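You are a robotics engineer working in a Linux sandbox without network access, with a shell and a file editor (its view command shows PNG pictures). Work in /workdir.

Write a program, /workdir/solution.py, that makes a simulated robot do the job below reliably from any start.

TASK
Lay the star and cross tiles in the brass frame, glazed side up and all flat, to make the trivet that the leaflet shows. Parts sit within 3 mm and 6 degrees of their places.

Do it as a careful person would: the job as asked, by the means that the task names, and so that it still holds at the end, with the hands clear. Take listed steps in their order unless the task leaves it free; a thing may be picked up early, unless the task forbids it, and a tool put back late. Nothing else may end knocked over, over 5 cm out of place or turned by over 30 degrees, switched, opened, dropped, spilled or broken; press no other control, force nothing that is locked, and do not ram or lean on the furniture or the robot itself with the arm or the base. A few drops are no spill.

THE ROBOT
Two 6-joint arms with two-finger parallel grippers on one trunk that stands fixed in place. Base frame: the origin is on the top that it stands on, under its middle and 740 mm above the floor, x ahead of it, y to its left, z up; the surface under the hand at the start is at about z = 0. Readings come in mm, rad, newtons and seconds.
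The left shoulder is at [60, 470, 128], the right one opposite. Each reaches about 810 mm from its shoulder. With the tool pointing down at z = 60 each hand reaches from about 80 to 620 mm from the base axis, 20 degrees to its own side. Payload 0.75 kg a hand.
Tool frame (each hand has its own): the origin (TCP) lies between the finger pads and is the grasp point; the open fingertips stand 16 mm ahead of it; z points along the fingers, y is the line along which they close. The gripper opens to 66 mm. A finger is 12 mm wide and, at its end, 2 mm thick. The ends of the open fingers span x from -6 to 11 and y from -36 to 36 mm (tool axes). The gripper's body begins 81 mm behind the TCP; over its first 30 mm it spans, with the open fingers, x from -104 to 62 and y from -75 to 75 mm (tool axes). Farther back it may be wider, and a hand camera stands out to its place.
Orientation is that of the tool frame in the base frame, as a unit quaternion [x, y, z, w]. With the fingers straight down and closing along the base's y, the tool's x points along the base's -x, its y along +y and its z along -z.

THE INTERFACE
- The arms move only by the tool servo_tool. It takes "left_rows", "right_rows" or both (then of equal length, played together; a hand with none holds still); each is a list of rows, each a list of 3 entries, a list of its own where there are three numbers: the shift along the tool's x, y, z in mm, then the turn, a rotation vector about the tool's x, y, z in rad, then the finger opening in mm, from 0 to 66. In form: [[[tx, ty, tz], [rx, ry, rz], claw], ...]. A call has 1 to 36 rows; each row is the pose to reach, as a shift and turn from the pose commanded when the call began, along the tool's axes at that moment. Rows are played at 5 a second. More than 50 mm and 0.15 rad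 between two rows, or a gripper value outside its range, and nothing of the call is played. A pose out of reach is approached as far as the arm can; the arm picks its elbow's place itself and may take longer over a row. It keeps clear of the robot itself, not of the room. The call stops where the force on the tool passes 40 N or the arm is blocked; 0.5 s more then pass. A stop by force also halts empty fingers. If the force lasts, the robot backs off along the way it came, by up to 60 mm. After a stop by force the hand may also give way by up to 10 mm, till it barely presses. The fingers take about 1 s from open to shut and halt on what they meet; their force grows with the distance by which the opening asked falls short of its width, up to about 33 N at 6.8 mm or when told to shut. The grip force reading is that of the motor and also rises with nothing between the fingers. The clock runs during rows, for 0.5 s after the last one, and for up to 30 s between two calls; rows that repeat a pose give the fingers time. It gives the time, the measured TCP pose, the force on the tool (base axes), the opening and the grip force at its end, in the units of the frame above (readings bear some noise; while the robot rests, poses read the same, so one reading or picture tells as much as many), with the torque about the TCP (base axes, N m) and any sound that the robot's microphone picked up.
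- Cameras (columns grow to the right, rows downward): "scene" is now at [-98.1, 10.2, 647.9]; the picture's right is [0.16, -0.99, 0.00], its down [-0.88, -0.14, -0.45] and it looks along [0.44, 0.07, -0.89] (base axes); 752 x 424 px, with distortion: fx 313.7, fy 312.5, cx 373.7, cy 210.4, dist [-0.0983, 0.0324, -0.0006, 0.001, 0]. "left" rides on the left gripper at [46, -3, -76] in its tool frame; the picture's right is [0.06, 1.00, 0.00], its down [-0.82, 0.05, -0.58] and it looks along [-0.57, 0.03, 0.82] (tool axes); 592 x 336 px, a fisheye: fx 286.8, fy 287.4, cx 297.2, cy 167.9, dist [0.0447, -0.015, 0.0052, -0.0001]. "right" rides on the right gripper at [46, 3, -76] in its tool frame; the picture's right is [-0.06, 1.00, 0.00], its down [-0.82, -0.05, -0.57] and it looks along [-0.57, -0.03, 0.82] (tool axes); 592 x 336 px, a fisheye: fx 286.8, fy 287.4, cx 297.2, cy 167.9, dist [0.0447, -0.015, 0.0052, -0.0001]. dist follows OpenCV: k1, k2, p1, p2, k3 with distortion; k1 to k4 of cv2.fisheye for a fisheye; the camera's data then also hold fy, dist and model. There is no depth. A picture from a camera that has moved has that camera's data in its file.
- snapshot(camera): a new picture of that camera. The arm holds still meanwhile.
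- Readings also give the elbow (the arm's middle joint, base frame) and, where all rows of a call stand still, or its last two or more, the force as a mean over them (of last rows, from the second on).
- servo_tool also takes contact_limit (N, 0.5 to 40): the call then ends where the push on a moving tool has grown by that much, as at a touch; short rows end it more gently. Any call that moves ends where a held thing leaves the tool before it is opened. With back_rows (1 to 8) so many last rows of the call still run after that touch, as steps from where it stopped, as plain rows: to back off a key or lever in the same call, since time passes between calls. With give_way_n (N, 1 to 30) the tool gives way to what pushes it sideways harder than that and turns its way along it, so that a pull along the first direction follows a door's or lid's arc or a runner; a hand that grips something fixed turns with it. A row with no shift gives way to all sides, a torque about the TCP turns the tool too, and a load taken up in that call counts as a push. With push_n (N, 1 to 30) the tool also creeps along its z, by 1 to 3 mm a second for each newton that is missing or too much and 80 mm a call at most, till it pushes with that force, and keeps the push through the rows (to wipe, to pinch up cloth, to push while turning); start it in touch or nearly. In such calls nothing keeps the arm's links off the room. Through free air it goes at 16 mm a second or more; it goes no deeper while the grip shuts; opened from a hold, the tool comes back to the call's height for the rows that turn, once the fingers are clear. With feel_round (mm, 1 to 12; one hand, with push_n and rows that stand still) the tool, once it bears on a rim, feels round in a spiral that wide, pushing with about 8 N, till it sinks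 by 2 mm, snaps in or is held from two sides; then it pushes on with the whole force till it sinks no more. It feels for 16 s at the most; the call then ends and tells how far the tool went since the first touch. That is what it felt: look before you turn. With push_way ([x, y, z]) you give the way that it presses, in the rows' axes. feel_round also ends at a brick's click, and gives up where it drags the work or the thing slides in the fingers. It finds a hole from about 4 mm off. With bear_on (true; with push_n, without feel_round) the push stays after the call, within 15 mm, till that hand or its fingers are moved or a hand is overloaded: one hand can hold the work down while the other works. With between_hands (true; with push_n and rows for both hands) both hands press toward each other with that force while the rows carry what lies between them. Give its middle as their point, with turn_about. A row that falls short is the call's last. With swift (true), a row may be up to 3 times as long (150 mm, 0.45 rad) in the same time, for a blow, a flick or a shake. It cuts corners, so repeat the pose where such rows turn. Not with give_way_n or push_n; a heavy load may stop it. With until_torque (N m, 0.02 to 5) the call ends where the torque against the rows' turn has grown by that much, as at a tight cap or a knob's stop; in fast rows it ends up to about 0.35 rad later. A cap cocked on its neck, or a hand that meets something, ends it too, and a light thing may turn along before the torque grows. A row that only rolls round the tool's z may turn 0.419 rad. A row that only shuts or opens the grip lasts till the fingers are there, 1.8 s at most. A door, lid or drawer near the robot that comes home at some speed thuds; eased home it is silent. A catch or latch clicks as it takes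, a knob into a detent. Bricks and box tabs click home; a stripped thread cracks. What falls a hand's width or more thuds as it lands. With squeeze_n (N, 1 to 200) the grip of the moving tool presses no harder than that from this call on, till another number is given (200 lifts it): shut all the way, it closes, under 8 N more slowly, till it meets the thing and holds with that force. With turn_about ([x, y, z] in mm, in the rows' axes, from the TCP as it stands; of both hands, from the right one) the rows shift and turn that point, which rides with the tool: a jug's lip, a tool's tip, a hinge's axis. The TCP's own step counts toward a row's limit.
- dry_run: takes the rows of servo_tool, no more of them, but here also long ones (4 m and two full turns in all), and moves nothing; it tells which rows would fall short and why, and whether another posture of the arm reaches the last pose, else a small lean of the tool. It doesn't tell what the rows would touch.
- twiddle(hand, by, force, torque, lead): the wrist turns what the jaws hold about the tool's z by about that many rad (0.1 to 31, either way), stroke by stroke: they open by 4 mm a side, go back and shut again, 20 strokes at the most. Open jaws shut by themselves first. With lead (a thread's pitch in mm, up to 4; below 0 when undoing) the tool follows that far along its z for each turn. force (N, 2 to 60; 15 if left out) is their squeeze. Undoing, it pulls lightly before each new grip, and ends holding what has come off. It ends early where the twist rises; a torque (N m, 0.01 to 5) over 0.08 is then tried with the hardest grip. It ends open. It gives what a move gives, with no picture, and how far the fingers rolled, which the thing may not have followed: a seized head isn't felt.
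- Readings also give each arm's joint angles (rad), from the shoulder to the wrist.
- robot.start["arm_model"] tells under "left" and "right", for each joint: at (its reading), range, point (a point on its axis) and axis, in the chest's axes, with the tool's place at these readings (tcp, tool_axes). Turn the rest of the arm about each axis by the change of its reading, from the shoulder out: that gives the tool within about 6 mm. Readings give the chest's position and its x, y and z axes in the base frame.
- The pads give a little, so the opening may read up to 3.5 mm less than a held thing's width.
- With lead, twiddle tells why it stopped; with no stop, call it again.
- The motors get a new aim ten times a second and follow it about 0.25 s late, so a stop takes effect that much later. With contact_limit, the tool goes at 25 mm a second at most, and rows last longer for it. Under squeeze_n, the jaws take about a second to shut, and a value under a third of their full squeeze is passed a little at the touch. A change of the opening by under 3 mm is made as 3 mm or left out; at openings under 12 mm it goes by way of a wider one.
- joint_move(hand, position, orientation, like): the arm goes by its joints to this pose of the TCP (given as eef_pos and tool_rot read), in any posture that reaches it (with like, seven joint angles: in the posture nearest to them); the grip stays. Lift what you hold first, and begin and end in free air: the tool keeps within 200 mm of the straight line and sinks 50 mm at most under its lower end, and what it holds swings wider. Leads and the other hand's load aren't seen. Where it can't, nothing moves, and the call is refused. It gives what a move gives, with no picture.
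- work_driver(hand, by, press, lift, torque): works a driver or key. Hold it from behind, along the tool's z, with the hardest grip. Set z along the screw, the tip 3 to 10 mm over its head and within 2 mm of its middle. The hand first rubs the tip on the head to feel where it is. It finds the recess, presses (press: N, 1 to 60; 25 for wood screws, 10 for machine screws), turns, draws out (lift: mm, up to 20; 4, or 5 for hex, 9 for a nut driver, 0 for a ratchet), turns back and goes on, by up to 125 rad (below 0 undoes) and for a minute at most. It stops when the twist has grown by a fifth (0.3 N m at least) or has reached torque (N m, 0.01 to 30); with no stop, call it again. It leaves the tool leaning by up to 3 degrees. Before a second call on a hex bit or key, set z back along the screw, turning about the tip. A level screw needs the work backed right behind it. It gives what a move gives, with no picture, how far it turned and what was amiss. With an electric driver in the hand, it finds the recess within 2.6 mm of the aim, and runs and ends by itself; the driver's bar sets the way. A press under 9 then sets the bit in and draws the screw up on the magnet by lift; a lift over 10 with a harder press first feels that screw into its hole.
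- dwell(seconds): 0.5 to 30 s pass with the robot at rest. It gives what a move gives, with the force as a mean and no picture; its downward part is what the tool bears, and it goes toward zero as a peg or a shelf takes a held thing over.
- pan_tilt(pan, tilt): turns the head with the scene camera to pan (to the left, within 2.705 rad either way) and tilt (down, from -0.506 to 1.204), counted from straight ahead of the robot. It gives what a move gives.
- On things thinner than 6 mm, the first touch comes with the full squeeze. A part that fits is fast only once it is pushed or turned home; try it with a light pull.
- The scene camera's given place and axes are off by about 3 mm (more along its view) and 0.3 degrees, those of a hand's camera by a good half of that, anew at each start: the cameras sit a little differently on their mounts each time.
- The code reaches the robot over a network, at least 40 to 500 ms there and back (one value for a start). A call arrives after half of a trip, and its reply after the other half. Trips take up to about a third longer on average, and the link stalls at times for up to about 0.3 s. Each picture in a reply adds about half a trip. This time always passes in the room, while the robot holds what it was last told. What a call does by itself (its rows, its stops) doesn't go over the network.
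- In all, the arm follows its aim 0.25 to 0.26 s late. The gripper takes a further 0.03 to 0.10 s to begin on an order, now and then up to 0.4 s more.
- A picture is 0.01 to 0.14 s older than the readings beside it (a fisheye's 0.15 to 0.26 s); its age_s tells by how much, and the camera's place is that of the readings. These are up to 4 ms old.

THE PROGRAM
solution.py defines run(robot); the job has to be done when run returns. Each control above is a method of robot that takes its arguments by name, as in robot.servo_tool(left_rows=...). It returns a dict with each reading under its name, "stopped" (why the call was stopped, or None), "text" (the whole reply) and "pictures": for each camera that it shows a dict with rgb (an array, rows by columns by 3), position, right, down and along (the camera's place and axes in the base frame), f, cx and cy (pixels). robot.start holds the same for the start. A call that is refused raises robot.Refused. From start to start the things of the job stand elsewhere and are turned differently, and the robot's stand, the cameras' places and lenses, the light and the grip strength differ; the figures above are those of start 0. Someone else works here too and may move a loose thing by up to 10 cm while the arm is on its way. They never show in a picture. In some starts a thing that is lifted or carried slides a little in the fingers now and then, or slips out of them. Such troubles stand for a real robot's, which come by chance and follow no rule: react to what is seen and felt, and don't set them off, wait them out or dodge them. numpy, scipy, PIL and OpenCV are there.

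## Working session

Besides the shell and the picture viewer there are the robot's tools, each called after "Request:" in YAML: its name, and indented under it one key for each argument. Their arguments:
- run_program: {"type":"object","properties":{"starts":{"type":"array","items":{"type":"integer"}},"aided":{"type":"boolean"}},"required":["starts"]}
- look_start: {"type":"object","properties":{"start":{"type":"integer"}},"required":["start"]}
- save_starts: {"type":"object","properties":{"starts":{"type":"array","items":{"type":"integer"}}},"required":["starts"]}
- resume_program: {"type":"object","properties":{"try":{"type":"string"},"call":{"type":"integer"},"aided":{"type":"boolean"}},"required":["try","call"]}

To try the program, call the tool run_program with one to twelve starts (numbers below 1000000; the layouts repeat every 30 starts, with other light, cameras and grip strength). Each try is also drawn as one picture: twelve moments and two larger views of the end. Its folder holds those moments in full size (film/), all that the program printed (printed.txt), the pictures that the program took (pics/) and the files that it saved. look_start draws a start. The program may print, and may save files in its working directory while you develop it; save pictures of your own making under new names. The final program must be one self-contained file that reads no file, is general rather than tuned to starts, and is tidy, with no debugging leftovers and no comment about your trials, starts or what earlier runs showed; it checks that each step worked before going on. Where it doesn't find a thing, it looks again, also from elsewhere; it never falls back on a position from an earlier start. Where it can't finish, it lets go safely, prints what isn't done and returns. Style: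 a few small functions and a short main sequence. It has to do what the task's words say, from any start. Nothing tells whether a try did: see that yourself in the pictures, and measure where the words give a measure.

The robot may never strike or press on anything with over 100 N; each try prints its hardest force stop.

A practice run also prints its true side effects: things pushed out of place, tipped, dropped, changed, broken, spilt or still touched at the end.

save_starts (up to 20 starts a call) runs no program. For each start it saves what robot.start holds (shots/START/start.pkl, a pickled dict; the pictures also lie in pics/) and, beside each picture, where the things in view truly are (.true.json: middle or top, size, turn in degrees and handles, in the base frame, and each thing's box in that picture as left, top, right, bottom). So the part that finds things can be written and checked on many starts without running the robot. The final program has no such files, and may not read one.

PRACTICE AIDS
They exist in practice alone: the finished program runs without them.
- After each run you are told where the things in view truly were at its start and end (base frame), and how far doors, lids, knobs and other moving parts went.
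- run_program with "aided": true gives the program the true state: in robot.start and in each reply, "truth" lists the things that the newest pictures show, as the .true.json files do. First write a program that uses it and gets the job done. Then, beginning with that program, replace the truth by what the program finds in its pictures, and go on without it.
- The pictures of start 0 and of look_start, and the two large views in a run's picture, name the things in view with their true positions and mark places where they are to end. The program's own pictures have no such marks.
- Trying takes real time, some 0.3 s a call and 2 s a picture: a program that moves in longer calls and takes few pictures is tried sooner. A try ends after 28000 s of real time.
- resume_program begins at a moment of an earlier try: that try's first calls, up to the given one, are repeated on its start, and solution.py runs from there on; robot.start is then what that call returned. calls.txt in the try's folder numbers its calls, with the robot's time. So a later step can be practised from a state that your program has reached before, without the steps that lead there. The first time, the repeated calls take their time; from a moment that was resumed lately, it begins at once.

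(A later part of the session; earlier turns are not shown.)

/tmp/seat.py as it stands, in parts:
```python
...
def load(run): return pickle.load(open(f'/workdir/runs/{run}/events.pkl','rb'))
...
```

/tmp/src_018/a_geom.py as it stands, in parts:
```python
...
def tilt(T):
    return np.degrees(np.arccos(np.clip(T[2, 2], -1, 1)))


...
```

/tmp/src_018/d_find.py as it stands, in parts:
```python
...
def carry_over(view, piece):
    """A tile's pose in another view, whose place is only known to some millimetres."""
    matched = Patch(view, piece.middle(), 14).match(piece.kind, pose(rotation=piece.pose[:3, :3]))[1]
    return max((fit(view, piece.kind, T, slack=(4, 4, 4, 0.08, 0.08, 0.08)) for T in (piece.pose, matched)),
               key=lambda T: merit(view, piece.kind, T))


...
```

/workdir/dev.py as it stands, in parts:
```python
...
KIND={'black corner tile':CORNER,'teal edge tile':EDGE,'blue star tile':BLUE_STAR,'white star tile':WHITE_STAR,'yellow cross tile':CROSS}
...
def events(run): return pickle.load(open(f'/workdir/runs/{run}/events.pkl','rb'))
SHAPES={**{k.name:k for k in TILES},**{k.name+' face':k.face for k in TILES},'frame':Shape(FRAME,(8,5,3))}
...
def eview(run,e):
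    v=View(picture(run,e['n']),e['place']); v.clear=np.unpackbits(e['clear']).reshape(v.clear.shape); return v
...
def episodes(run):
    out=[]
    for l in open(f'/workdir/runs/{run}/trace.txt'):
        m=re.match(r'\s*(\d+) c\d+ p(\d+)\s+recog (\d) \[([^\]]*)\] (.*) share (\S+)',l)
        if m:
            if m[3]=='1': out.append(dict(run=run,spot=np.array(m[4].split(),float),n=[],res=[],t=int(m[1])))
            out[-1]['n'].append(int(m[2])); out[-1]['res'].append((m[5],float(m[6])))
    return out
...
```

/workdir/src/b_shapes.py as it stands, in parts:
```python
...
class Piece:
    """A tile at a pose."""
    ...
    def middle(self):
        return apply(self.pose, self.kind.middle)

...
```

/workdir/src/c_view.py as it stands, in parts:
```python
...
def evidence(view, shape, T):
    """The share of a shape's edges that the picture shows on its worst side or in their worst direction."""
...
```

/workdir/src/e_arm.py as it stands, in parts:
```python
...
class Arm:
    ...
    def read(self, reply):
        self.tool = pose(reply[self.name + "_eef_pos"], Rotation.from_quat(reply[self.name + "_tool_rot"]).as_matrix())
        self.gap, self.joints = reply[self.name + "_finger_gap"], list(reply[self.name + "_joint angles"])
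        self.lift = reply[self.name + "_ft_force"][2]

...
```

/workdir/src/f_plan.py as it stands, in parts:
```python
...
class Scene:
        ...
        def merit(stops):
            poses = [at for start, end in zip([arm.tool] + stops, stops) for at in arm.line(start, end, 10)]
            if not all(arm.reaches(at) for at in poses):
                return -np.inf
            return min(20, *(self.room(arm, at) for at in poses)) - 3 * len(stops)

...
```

View /workdir/v/a.png

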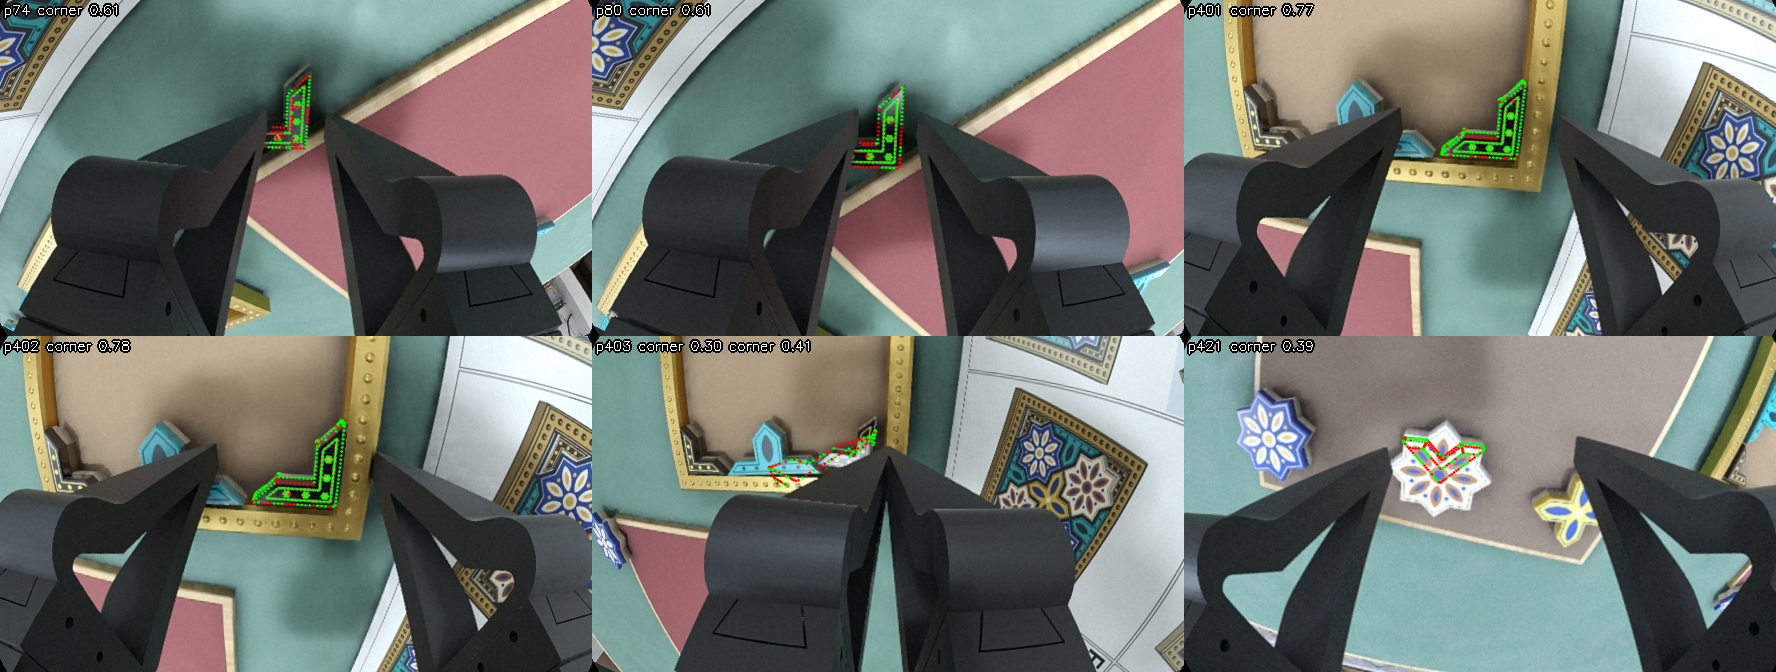

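```bash
cd /workdir && G='TAKE|LAY|SETBACK|SET DOWN|NUDGE|ADOPT|PICK OFF|DRAW'; grep -E "$G" runs/027_start27/trace.txt | sed -E 's/^ *([0-9]+) c[0-9]+ p[0-9]+/\1/; s/held off.*//; s/ w [0-9].*cost/ c/' | cut -c1-75 | awk '$1>440' | paste -sd'|' | fold -w 4000; for s in 60 62 64 66 69 70 74; do echo "== $s"; grep -E "DROP|ADOPT|PICK OFF|SET DOWN|SETBACK [^t]|SETBACK the|recog 3" runs/027_start$s/trace.txt | sed -E 's/^ *([0-9]+) c[0-9]+ p[0-9]+ */\1 /; s/array//; s/\[[^]]*\]//g; s/ [0-9.]+s$//' | cut -c1-50 | awk '$1>300' | paste -sd'|'; done
```

```text
466 TAKE right corner [ 432.8 -297.1    0.1] tilt 92 lean 90 c -1.5|495 SET DOWN [ 316. -356.   13.] lean 0 tile tilt 88|557 DRAW right [-28.3 -22.3   0. ]|677 DRAW left [-26.3  24.6   0. ]|828 DRAW left [-26.3  24.5   0. ]|947 DRAW right [-26.2 -24.7   0. ]|1056 DRAW left [-25.   25.9   0. ]|1166 DRAW left [-8.3  8.6  0. ]|1293 DRAW right [-22.8 -25.4   0. ]|1412 DRAW left [-13.6  15.6   0. ]|1519 DRAW left [-9.3 10.6  0. ]|1632 TAKE left corner [548.6 179.8  18.8] tilt 4 lean 8 c 2.5|1693 LAY 1 |1731 TAKE right corner [ 325.2 -362.6    4.9] tilt 9 lean 16 c 6.1|1796 LAY 3 |1845 TAKE right corner [ 449.1 -227.4   12.1] tilt 33 lean 0 c 7.4|1878 LAY 2 |1910 TAKE left corner [427.2 438.7   4.2] tilt 6 lean 16 c 2.9|1947 LAY 0 |2006 TAKE right edge [ 509.6 -303.3   15.5] tilt 3 lean 16 c 3.1|2045 LAY 6 |2089 TAKE left edge [342.5 415.4   5.3] tilt 4 lean 16 c 6.5|2122 LAY 5 |2172 TAKE left edge [619.8 242.4  13.7] tilt 5 lean 24 c 10.7|2214 LAY 4 |2251 TAKE right edge [ 498.7 -159.6   14.4] tilt 2 lean 32 c 18.8|2290 LAY 7 |2362 TAKE right blue star [ 646.7 -444.8   18.2] tilt 2 lean 16 c 9.1|2398 LAY 9 |2473 NUDGE 6 [-2.7 -1.   0.1] [ 0.   0.  -0.1]|2485 TAKE left blue star [634.  138.7  12.7] tilt 5 lean 32 c 32.7|2526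 LAY 8 |2592 TAKE right white star [ 436.5 -411.2   18.2] tilt 2 lean 8 c 1.9|2625 LAY 10 |2660 TAKE left white star [607.5 336.8  14.3] tilt 4 lean 16 c 8.6|2696 LAY 11 |2756 TAKE right cross [ 676.2 -340.3   15.9] tilt 11 lean 40 c 48.9|2787 SETBACK the fingers didn't close on the cross tile as they should|2822 TAKE right cross [ 677.1 -340.5   15.3] tilt 11 lean 40 c 55.0|2863 SETBACK the fingers didn't close on the cross tile as they should|2897 TAKE right cross [ 677.1 -340.5   15.6] tilt 11 lean 40 c 61.0|2937 SETBACK the fingers didn't close on the cross tile as they should|2971 TAKE right cross [ 678.  -340.5   15.4] tilt 10 lean 40 c 67.0|3012 SETBACK the fingers didn't close on the cross tile as they should|3046 TAKE right cross [ 665.8 -353.    16.8] tilt 15 lean 40 c 70.8|3076 SETBACK the right arm didn't get there: stopped in row 1 (right hand):|3113 TAKE right cross [ 666.5 -351.8   18. ] tilt 14 lean 32 c 32.1|3165 SETBACK the fingers didn't close on the cross tile as they should|3201 TAKE right cross [ 665.6 -352.6   18.2] tilt 14 lean 40 c 77.1|3258 SETBACK the fingers didn't close on the cross tile as they should|3292 TAKE right cross [ 665.9 -352.1   18.1] tilt 14 lean 32 c 38.1|3329 SETBACK the fingers didn't close on the cross tile as they should|3364 TAKE right cross [ 665.5 -352.7   18.3] tilt 14 lean 32 c 44.1|3411 SETBACK the fingers didn't close on the cross tile as they should|3446 TAKE right cross [ 666.3 -352.5   18.2] tilt 14 lean 32 c 50.1|3489 SETBACK the fingers didn't close on the cross tile as they should|3525 TAKE right cross [ 665.7 -353.    18.3] tilt 14 lean 32 c 56.1|3564 SETBACK the fingers didn't close on the cross tile as they should|3600 TAKE right cross [ 665.8 -352.3   18.4] tilt 14 lean 32 c 62.1|3666 SETBACK the fingers didn't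 close on the cross tile as they should|3701 TAKE right cross [ 666.3 -352.3   18.2] tilt 14 lean 32 c 68.1|3734 SETBACK the fingers didn't close on the cross tile as they should|3769 TAKE right cross [ 666.3 -353.3   18.3] tilt 14 lean 32 c 74.0
== 60
480 DROP edge 6 low |513 ADOPT True strays 0|784 DROP edge 7 low |815 ADOPT True strays 1|815 PICK OFF  h-74.8 t1.4')]|861 SET DOWN  lean 0 tile tilt 0|1230 DROP white star 11 high |1259 ADOPT True strays 1|1259 PICK OFF  h44.5 t0.4')]|1303 SET DOWN  lean 0 tile tilt 0
== 62
528 DROP edge 4 low |560 ADOPT True strays 0|600 PICK OFF  h7.3 t0.0')]|659 SET DOWN  lean 0 tile tilt 0|959 DROP edge 7 low |992 ADOPT True strays 0|1382 DROP cross 12 high |1414 ADOPT True strays 1|1414 PICK OFF  h26.5 t0.3')]|1467 SET DOWN  lean 0 tile tilt 0
== 64
454 DROP corner 1 low |485 ADOPT True strays 0|499 PICK OFF  h87.7 t0.0')]|551 SET DOWN  lean 0 tile tilt 3|893 SETBACK the edge tile isn't where it was|944 recog 3  ('edge', (), 172) share 0.03|1227 SETBACK the frame isn't where it was|1239 SET DOWN  lean 15 tile tilt 1|1430 DROP blue star 8 low |1463 ADOPT True strays 0|1738 DROP cross 12 high |1767 ADOPT True strays 0
== 66
636 DROP edge 6 high |688 recog 3  ('edge', (), 2) share 0.75|688 ADOPT True strays 1|688 PICK OFF  h176.0 t0.9')]|764 SET DOWN  lean 0 tile tilt 1|1008 DROP edge 6 high |1046 ADOPT True strays 1|1046 PICK OFF  h-126.6 t88.3')]|1148 SETBACK the hand doesn't come to rest where i|1199 recog 3  ('edge', (), 88) share 0.54|1199 ADOPT True strays 1|1199 PICK OFF  h-128.2 t89.8')]|1272 SET DOWN  lean 3 tile tilt 90|1818 DROP cross 12 high |1848 ADOPT True strays 0
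== 69
604 DROP edge 4 low |637 ADOPT True strays 1|637 PICK OFF  h-1.5 t1.8')]|690 SET DOWN  lean 0 tile tilt 1|1105 DROP blue star 9 high |1138 ADOPT True strays 0|1348 SETBACK the left arm didn't get there: stoppe|1377 ADOPT True strays 1|1377 PICK OFF  h0.5 t0.2')]|1428 SET DOWN  lean 0 tile tilt 0|1434 SETBACK the left arm didn't get there: stoppe|1660 DROP white star 11 high |1691 ADOPT True strays 1|1691 PICK OFF  h-6.5 t18.7')]|1750 SETBACK the right arm didn't get there: stopp|1783 ADOPT True strays 1|1783 PICK OFF  h23.0 t20.0')]|1843 SET DOWN  lean 0 tile tilt 1|2092 SETBACK the hand doesn't come to rest where i|2102 SET DOWN  lean 0 tile tilt 1
== 70
641 DROP edge 6 low |674 ADOPT True strays 0|934 DROP edge 7 low |967 ADOPT True strays 0|1387 SETBACK the left arm didn't get there: stoppe|1439 recog 3  ('edge', (), 73) share 0.25|1485 recog 3  ('white star', (), 12) share 0.48|1675 DROP cross 12 high |1714 ADOPT True strays 1|1714 PICK OFF  h-0.0 t0.2')]|1787 SET DOWN  lean 0 tile tilt 1
== 74
369 SETBACK the corner tile isn't where it was|420 recog 3  ('corner', (), 176) share 0.17|630 DROP edge 7 high |681 recog 3  ('edge', (), 178) share 0.21|726 recog 3  ('corner', (), 177) share 0.23|767 recog 3  ('corner', (), 170) share 0.17|809 recog 3  ('edge', (), 90) share 0.46|809 ADOPT True strays 1|809 PICK OFF  h-87.1 t90.1')]|855 SET DOWN  lean 3 tile tilt 90|1130 SETBACK the right arm didn't get there: stopp|1329 DROP edge 7 low |1361 ADOPT True strays 0|1814 SETBACK the left arm didn't get there: stoppe|1976 DROP cross 12 high |2006 ADOPT True strays 1|2006 PICK OFF  h-1.0 t0.4')]|2062 SET DOWN  lean 0 tile tilt 1
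```

```bash
cd /workdir && export OMP_NUM_THREADS=1 OPENBLAS_NUM_THREADS=1 && awk '$1>=2756' runs/027_start27/trace.txt | grep -B2 -E "grip 0 gap" | grep -vE "^--" | sed -E 's/^ *([0-9]+) c[0-9]+ /\1 /' | cut -c1-100 | grep -E "grip 0|miss" | head -30; awk '$1>=1900' runs/027_start12/trace.txt | grep -B2 -A1 -E "grip 0 gap" | grep -E "grip 0|miss|SETB" | sed -E 's/^ *([0-9]+) c[0-9]+ /\1 /' | cut -c1-100 | head; grep -E "TAKE.*blue" runs/027_start12/trace.txt | cut -c1-120; grep -h -A40 "TAKE.*cross" runs/021_*/trace.txt | grep "grip 0 gap" | awk '{print $7}' | paste -sd' '
```

```text
2783 p357   miss [ 1.4 -0.4] release 8.0 drift [-4.4  0.6  0. ]
2786 p357   grip 0 gap 42.0 force 31.9
2859 p367   miss [1.7 0.4] release 8.0 drift [-4.6  1.2  0. ]
2861 p367   grip 0 gap 44.4 force 33.0
2933 p376   miss [1.8 1. ] release 8.0 drift [-4.   1.1  0. ]
2936 p376   grip 0 gap 44.4 force 32.7
3006 p385   miss [1.2 1. ] release 8.0 drift [-4.8  0.8  0. ]
3009 p385   grip 0 gap 0.0 force 25.5
3161 p405   miss [ 1.  -1.5] release 8.0 drift [-3.7  0.5  0. ]
3163 p405   grip 0 gap 43.2 force 32.7
3254 p420   miss [ 0.8 -0.3] release 8.0 drift [-4.2  0.8  0. ]
3257 p420   grip 0 gap 43.7 force 32.9
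3325 p429   miss [0.8 1. ] release 8.0 drift [-3.7  0.5  0. ]
3328 p429   grip 0 gap 43.0 force 32.6
3407 p441   miss [ 1.1 -0.5] release 8.0 drift [-4.   1.2  0. ]
3410 p441   grip 0 gap 43.2 force 32.6
3485 p451   miss [ 0.4 -0.1] release 8.0 drift [-3.4  0.9  0. ]
3487 p451   grip 0 gap 43.7 force 32.8
3560 p460   miss [ 0.2 -0.8] release 8.0 drift [-3.7 -0.   0. ]
3563 p460   grip 0 gap 43.2 force 32.7
3661 p478   miss [ 0.6 -0.3] release 8.0 drift [-3.9 -0.1  0. ]
3664 p478   grip 0 gap 43.2 force 32.7
3730 p485   miss [ 0.9 -0.9] release 8.0 drift [-4.2  0.5  0. ]
3732 p485   grip 0 gap 43.0 force 32.1
1902 p273   miss [ 1.1 -0.7] release 0.5 drift [-2.5 -0.7  0. ]
1904 p273   grip 0 gap 17.2 force 32.8
1978 p284   miss [ 2.3 -0.8] release 0.5 drift [-1.4 -1.3  0. ]
1980 p284   grip 0 gap 7.6 force 33.3
2090 p304   miss [1.1 0.6] release 6.0 drift [-2.9  1.6  0. ]
2094 p304   grip 0 gap 54.8 force 33.0
2225 p329   miss [2.6 1.5] release 8.0 drift [-0.7 -0.9  0. ]
2229 p329   grip 0 gap 57.6 force 32.8
2311 p341   miss [ 1.2 -1. ] release 8.0 drift [-0.7 -0.5  0. ]
2314 p341   grip 0 gap 56.4 force 33.1
2064 c777 p300 TAKE right blue star [ 613.7 -419.9   16.5] tilt 2 lean 16 w 54 open 66.0 cost 8.3
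2175 c821 p318 TAKE left blue star [677.  117.2  16. ] tilt 11 lean 56 w 54 open 66.0 cost 96.9
2269 c859 p332 TAKE left blue star [681.5 108.9  16. ] tilt 10 lean 56 w 54 open 66.0 cost 103.3
2364 c897 p345 TAKE left blue star [393.1 364.8   7.3] tilt 1 lean 16 w 54 open 66.0 cost 7.9
37.7 37.6 36.6 37.4 37.6 37.2 37.2 37.6 36.8 37.3 36.8
```

```bash
cd /workdir && export OMP_NUM_THREADS=1 OPENBLAS_NUM_THREADS=1 && cat > /tmp/s1.py <<'E'
exec(open('/workdir/dev.py').read())
runs=sorted(os.path.basename(p) for p in glob.glob('runs/018_*')+glob.glob('runs/021_*')+glob.glob('runs/026_*')+glob.glob('runs/027_*'))[int(sys.argv[1])::2]
out=[]
for run in runs:
    E={e['n']:e for e in events(run) if e['kind']=='recog'}
    eps=[e for e in episodes(run) if len(e['n'])==3][:14]
    for ep in eps:
        es=[E.get(n) for n in ep['n']]
        if None in es: continue
        vs=[eview(run,e) for e in es]
        pieces=[Piece(SHAPES[e['shape']],e['T']) for e in es]
        fits=[(p.kind,[carry_over(v,p) for v in vs]) for p in pieces]
        kind,poses=max(fits,key=lambda f:sum(merit(v,f[0],T) for v,T in zip(vs,f[1])))
        ev=[evidence(v,kind,T) for v,T in zip(vs,poses)]
        mid=Piece(kind,poses[int(np.argmax(ev))]).middle()
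        d=min([np.linalg.norm(np.array(t['centre'])[:2]-mid[:2]) for e in es for t in e['truth'] or [] if KIND.get(t['name']) is kind]+[999])
        out.append((run,ep['n'][0],kind.name,round(tilt(poses[-1])),np.round(ev,2).tolist(),round(d)))
pickle.dump(out,open(f'/tmp/s1_{sys.argv[1]}.pkl','wb'))
E
python3 /tmp/s1.py 0 & python3 /tmp/s1.py 1; wait; python3 - <<'E'
import pickle,numpy as np
O=pickle.load(open('/tmp/s1_0.pkl','rb'))+pickle.load(open('/tmp/s1_1.pkl','rb'))
T=[o for o in O if o[5]<16]; F=[o for o in O if o[5]>=16]
print(len(T),len(F))
for name,f in (('mean',np.mean),('top2',lambda e:np.mean(sorted(e)[1:])),('median',np.median)):
    print(name,'T',np.percentile([f(o[4]) for o in T],[5,10,20,50]).round(2),'F',np.sort([f(o[4]) for o in F])[-10:].round(2))
for o in sorted(T,key=lambda o:np.mean(o[4]))[:22]: print(o)
E
```

```text
60 72
mean T [0.42 0.49 0.53 0.59] F [0.37 0.38 0.39 0.41 0.42 0.43 0.44 0.46 0.54 0.85]
top2 T [0.44 0.54 0.57 0.62] F [0.41 0.42 0.42 0.42 0.43 0.44 0.51 0.53 0.58 0.87]
median T [0.38 0.46 0.49 0.58] F [0.36 0.38 0.4  0.41 0.42 0.43 0.49 0.5  0.58 0.82]
('018_start49', 55, 'corner', 86, [0.22, 0.08, 0.09], 9)
('027_start65', 130, 'corner', 167, [0.15, 0.2, 0.17], 10)
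('027_start65', 145, 'corner', 32, [0.36, 0.3, 0.27], 6)
('018_start26', 15, 'corner', 75, [0.49, 0.4, 0.4], 8)
('027_start74', 104, 'edge', 90, [0.47, 0.47, 0.44], 14)
('018_start13', 281, 'corner', 10, [0.4, 0.51, 0.48], 7)
('027_start65', 126, 'edge', 88, [0.3, 0.57, 0.61], 10)
('027_start27', 27, 'corner', 92, [0.38, 0.76, 0.38], 4)
('026_start57', 27, 'corner', 92, [0.41, 0.65, 0.47], 4)
('026_start27', 10, 'edge', 92, [0.43, 0.47, 0.65], 7)
('027_start65', 134, 'corner', 2, [0.59, 0.49, 0.48], 5)
('026_start12', 372, 'blue star', 13, [0.57, 0.6, 0.41], 2)
('018_start13', 11, 'corner', 91, [0.57, 0.44, 0.59], 3)
('026_start12', 161, 'edge', 97, [0.67, 0.63, 0.3], 2)
('027_start57', 10, 'edge', 92, [0.46, 0.45, 0.69], 8)
('027_start66', 15, 'corner', 23, [0.52, 0.55, 0.55], 5)
('026_start27', 19, 'corner', 90, [0.42, 0.66, 0.54], 8)
('026_start20', 14, 'corner', 2, [0.53, 0.55, 0.55], 9)
('026_start57', 12, 'edge', 92, [0.46, 0.46, 0.71], 8)
('027_start27', 10, 'edge', 92, [0.48, 0.49, 0.68], 8)
('027_start66', 178, 'edge', 88, [0.59, 0.42, 0.65], 13)
('018_start11', 14, 'corner', 89, [0.59, 0.55, 0.53], 10)
```

```bash
cd /workdir && python3 - <<'E'
import pickle,numpy as np
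O=pickle.load(open('/tmp/s1_0.pkl','rb'))+pickle.load(open('/tmp/s1_1.pkl','rb'))
print([o for o in O if o[0]=='027_start65' and o[1]<112])
F=[o for o in O if o[5]>=16]
for o in sorted(F,key=lambda o:-np.mean(o[4]))[:14]: print(o)
E
sed -n '/^class Piece/,$p' src/b_shapes.py
```

```text
[('027_start65', 14, 'corner', 3, [0.58, 0.59, 0.68], 8), ('027_start65', 110, 'edge', 87, [0.44, 0.79, 0.58], 2)]
('027_start70', 225, 'white star', 15, [0.92, 0.81, 0.82], 27)
('018_start27', 61, 'corner', 91, [0.58, 0.58, 0.45], 63)
('027_start42', 444, 'blue star', 178, [0.5, 0.37, 0.52], 119)
('018_start27', 64, 'corner', 89, [0.58, 0.26, 0.49], 99)
('018_start27', 76, 'edge', 175, [0.41, 0.45, 0.43], 147)
('027_start42', 452, 'corner', 168, [0.44, 0.41, 0.42], 156)
('027_start42', 418, 'edge', 12, [0.41, 0.43, 0.38], 218)
('018_start27', 57, 'edge', 86, [0.34, 0.46, 0.38], 141)
('018_start12', 17, 'corner', 2, [0.36, 0.46, 0.32], 80)
('027_start42', 421, 'corner', 176, [0.4, 0.28, 0.43], 227)
('018_start12', 128, 'corner', 33, [0.33, 0.36, 0.39], 230)
('018_start12', 28, 'corner', 32, [0.36, 0.33, 0.38], 235)
('021_start18', 208, 'edge', 6, [0.33, 0.4, 0.33], 186)
('026_start12', 346, 'edge', 10, [0.39, 0.36, 0.3], 198)
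class Piece:
    """A tile at a pose."""

    def __init__(self, kind, T):
        self.kind, self.pose = kind, T

    def moved(self, T):
        return Piece(self.kind, T @ self.pose)

    def middle(self):
        return apply(self.pose, self.kind.middle)

    def slices(self):
        return [apply(self.pose, np.c_[self.kind.outline, np.full(len(self.kind.outline), z)]) for z in (0, -7, 7)]

    def clearance(self, points):
        return self.kind.clearance(apply(inv(self.pose), points))

    def marks(self):
        """The edges that are painted on it, in fewer and longer samples."""
        edges = self.kind.face.edges[::3].copy()
        edges["point"] = apply(self.pose, edges["point"])
        for name, scale in (("along", 3), ("inward", 1), ("faces", 1)):
            edges[name] = scale * edges[name] @ self.pose[:3, :3].T
        return edges


def make_tiles(r=PITCH / 2, w=LEG):
    star = np.vstack(spun([(r, 0), (r - w, w)], 8))
    cross = np.vstack(spun([(w, -w), (r - w, -w), (r, 0), (r - w, w)], 4))
    edge = np.array([(-r, 0), (r, 0), (r - w, w), (w, w), (w, r - w), (0, r), (-w, r - w), (-w, w), (w - r, w)])
    corner = np.array([(0, 0), (r, 0), (r - w, w), (w, w), (w, r - w), (0, r)])

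    def flower(ground, outer, inner):
        return [(spun(petal(6.55, 24.3, 3.73), 8), outer, ground), (spun(petal(10.3, 20.6, 1.47), 8), inner, outer),
                ([dot(0, 0, 5.7)], outer, ground), ([dot(0, 0, 3.22)], inner, outer),
                (spun(dot(16.12, 6.68, 1.47), 8), inner, ground)]

    edge_motifs = [([spun(petal(7.67, 25.37, 3.66), 4)[1] - (0, w)], "navy", "teal"),
                   ([dot(9.03 * k, 4.87 - w, 1.2) for k in range(-2, 3)], "navy", "teal")]
    corner_motifs = [([dot(4.9 + 7.08 * i - w, 4.9 + 7.08 * j - w, 1.28) for i, j in
                       ((0, 0), (1, 0), (2, 0), (0, 1), (0, 2))], "yellow", "black")]
    cross_motifs = [(spun(petal(4.67, 25.41, 3.63), 4), "blue", "yellow"), ([dot(0, 0, 2.94)], "white", "yellow")]
    return (Tile("corner", corner - w, 1, "black", "yellow", corner_motifs),
            Tile("edge", edge - (0, w), 1, "teal", "navy", edge_motifs),
            Tile("blue star", star, 8, "blue", "white", flower("blue", "white", "yellow")),
            Tile("white star", star, 8, "white", "rust", flower("white", "rust", "blue")),
            Tile("cross", cross, 4, "yellow", "blue", cross_motifs))


def make_frame():
    """The edges of the brass frame, with its origin in the middle of its floor."""
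    edges = []
    for k in range(4):
        out, along = turn(Z, 90 * k)[:3, :2].T
        for half, z, inward, face, grazing, hue in (
                (66.65, 0, -out, -out, 0.12, (-0.2, 0.3, 1)), (66.62, RIM - 2.37, Z, -out, 0.12, (1, 1, 0.7)),
                (67.96, RIM, out, Z, 0.12, (1, 1, 0.8)), (78.17, RIM, -out, unit(Z + 1.3 * out), 0.12, (1, 1, 0.8)),
                (80, RIM - 2.04, -out, -out, -0.1, (1, -0.5, -0.6)), (80, RIM - 2.04, Z, out, 0.1, (1, 0.8, 0.4)),
                (80, RIM - 14.24, Z, out, 0.4, (1, 0, -1))):
            a, b = (half * (out + side * along) + z * Z for side in (-1, 1))
            edges.append(stroke(a, b, inward, (face, face), hue, step=3, grazing=grazing))
        for stud, side in itertools.product(range(-10, 10), (X, Y, -X, -Y)):
            at, across = 73 * out + 7.3 * stud * along + RIM * Z + 1.4 * side, np.cross(side, Z)
            edges.append(stroke(at - 1.1 * across, at + 1.1 * across, side, (Z, Z), (-1, -1, -1), line=True))
    return np.concatenate(edges)


class Fingers(Shape):
    """The fingers' silhouette at an opening, in the tool frame."""

    def __init__(self, gap):
        edges, self.hulls = [], []
        for side in (-1, 1):
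            def at(*points):
                return (np.array(points, float) + (0, gap / 2, 0)) * (1, side, 1)
            front, back, rim, ridge, heel = at((8.31, -0.08, 16), (-1.52, -0.08, 16.1), (8.31, 1.94, 16),
                                               (12.41, 11.3, -5), (-16.47, 4.07, -25))
            for a, b, inward, step in ((front - X, back + X, side * Y, 0.5), (rim + (ridge - rim) / 20, ridge, -X, 1),
                                       (back + (heel - back) / 20, heel, side * Y, 1.5)):
                edges.append(stroke(a, b, inward, (-Z, -Z), (-1, -1, -1), step=step))
            self.hulls.append(np.vstack([rim, front, back, at((-31, 8, -65), (-5, 45, -65), (20.2, 29.2, -45))]))
            self.hulls.append(at((28, 4.5, -45), (10, 4.5, -45), (-10, 6, -68), (-10, 36, -68), (28, 33, -47)))
        super().__init__(np.concatenate(edges))


def finger_points(gap):
    """Points round the ends of both fingers, those of the very tips first."""
    return np.array([(x, side * (gap / 2 + y), 16 - up) for up in (0, 5, 11, 19, 29) for side in (-1, 1)
                     for x in np.linspace(-1.5 - 0.365 * up, 8.3 + 0.195 * up, 3) for y in (0.1 * up, 1.9 + 0.445 * up)])


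FLOOR = 9.0                     # the height of the frame's floor over the table
RIM = 10.2                      # the rim's height over the frame's floor
BRIM = np.array([(x, y, z) for x, y in square(80) for z in (-FLOOR, THICK)])      # the corners of the filled frame
EASEL = np.array([(x, y, z) for x, z in ((0, 0), (185, 0), (148, 265)) for y in (-210, 210)])   # from the sheet's foot
TIP = np.array([3.4, 0, 16])    # the middle between the fingertips, in the tool frame
FRAME = make_frame()
TILES = CORNER, EDGE, BLUE_STAR, WHITE_STAR, CROSS = make_tiles()
```

```bash
cd /workdir; ls; wc -l src/*
```

```text
build.py
ctx.py
dev.py
exp
kin.py
lays.py
lint.py
mont.py
old_paramfit.py
old_src_018
old_src_021
old_src_026
pics
runs
shots
solution.py
src
start0
v
   86 src/a_geom.py
  220 src/b_shapes.py
  157 src/c_view.py
   79 src/d_find.py
  132 src/d_table.py
  148 src/e_arm.py
  315 src/f_plan.py
  539 src/g_job.py
 1676 total
```

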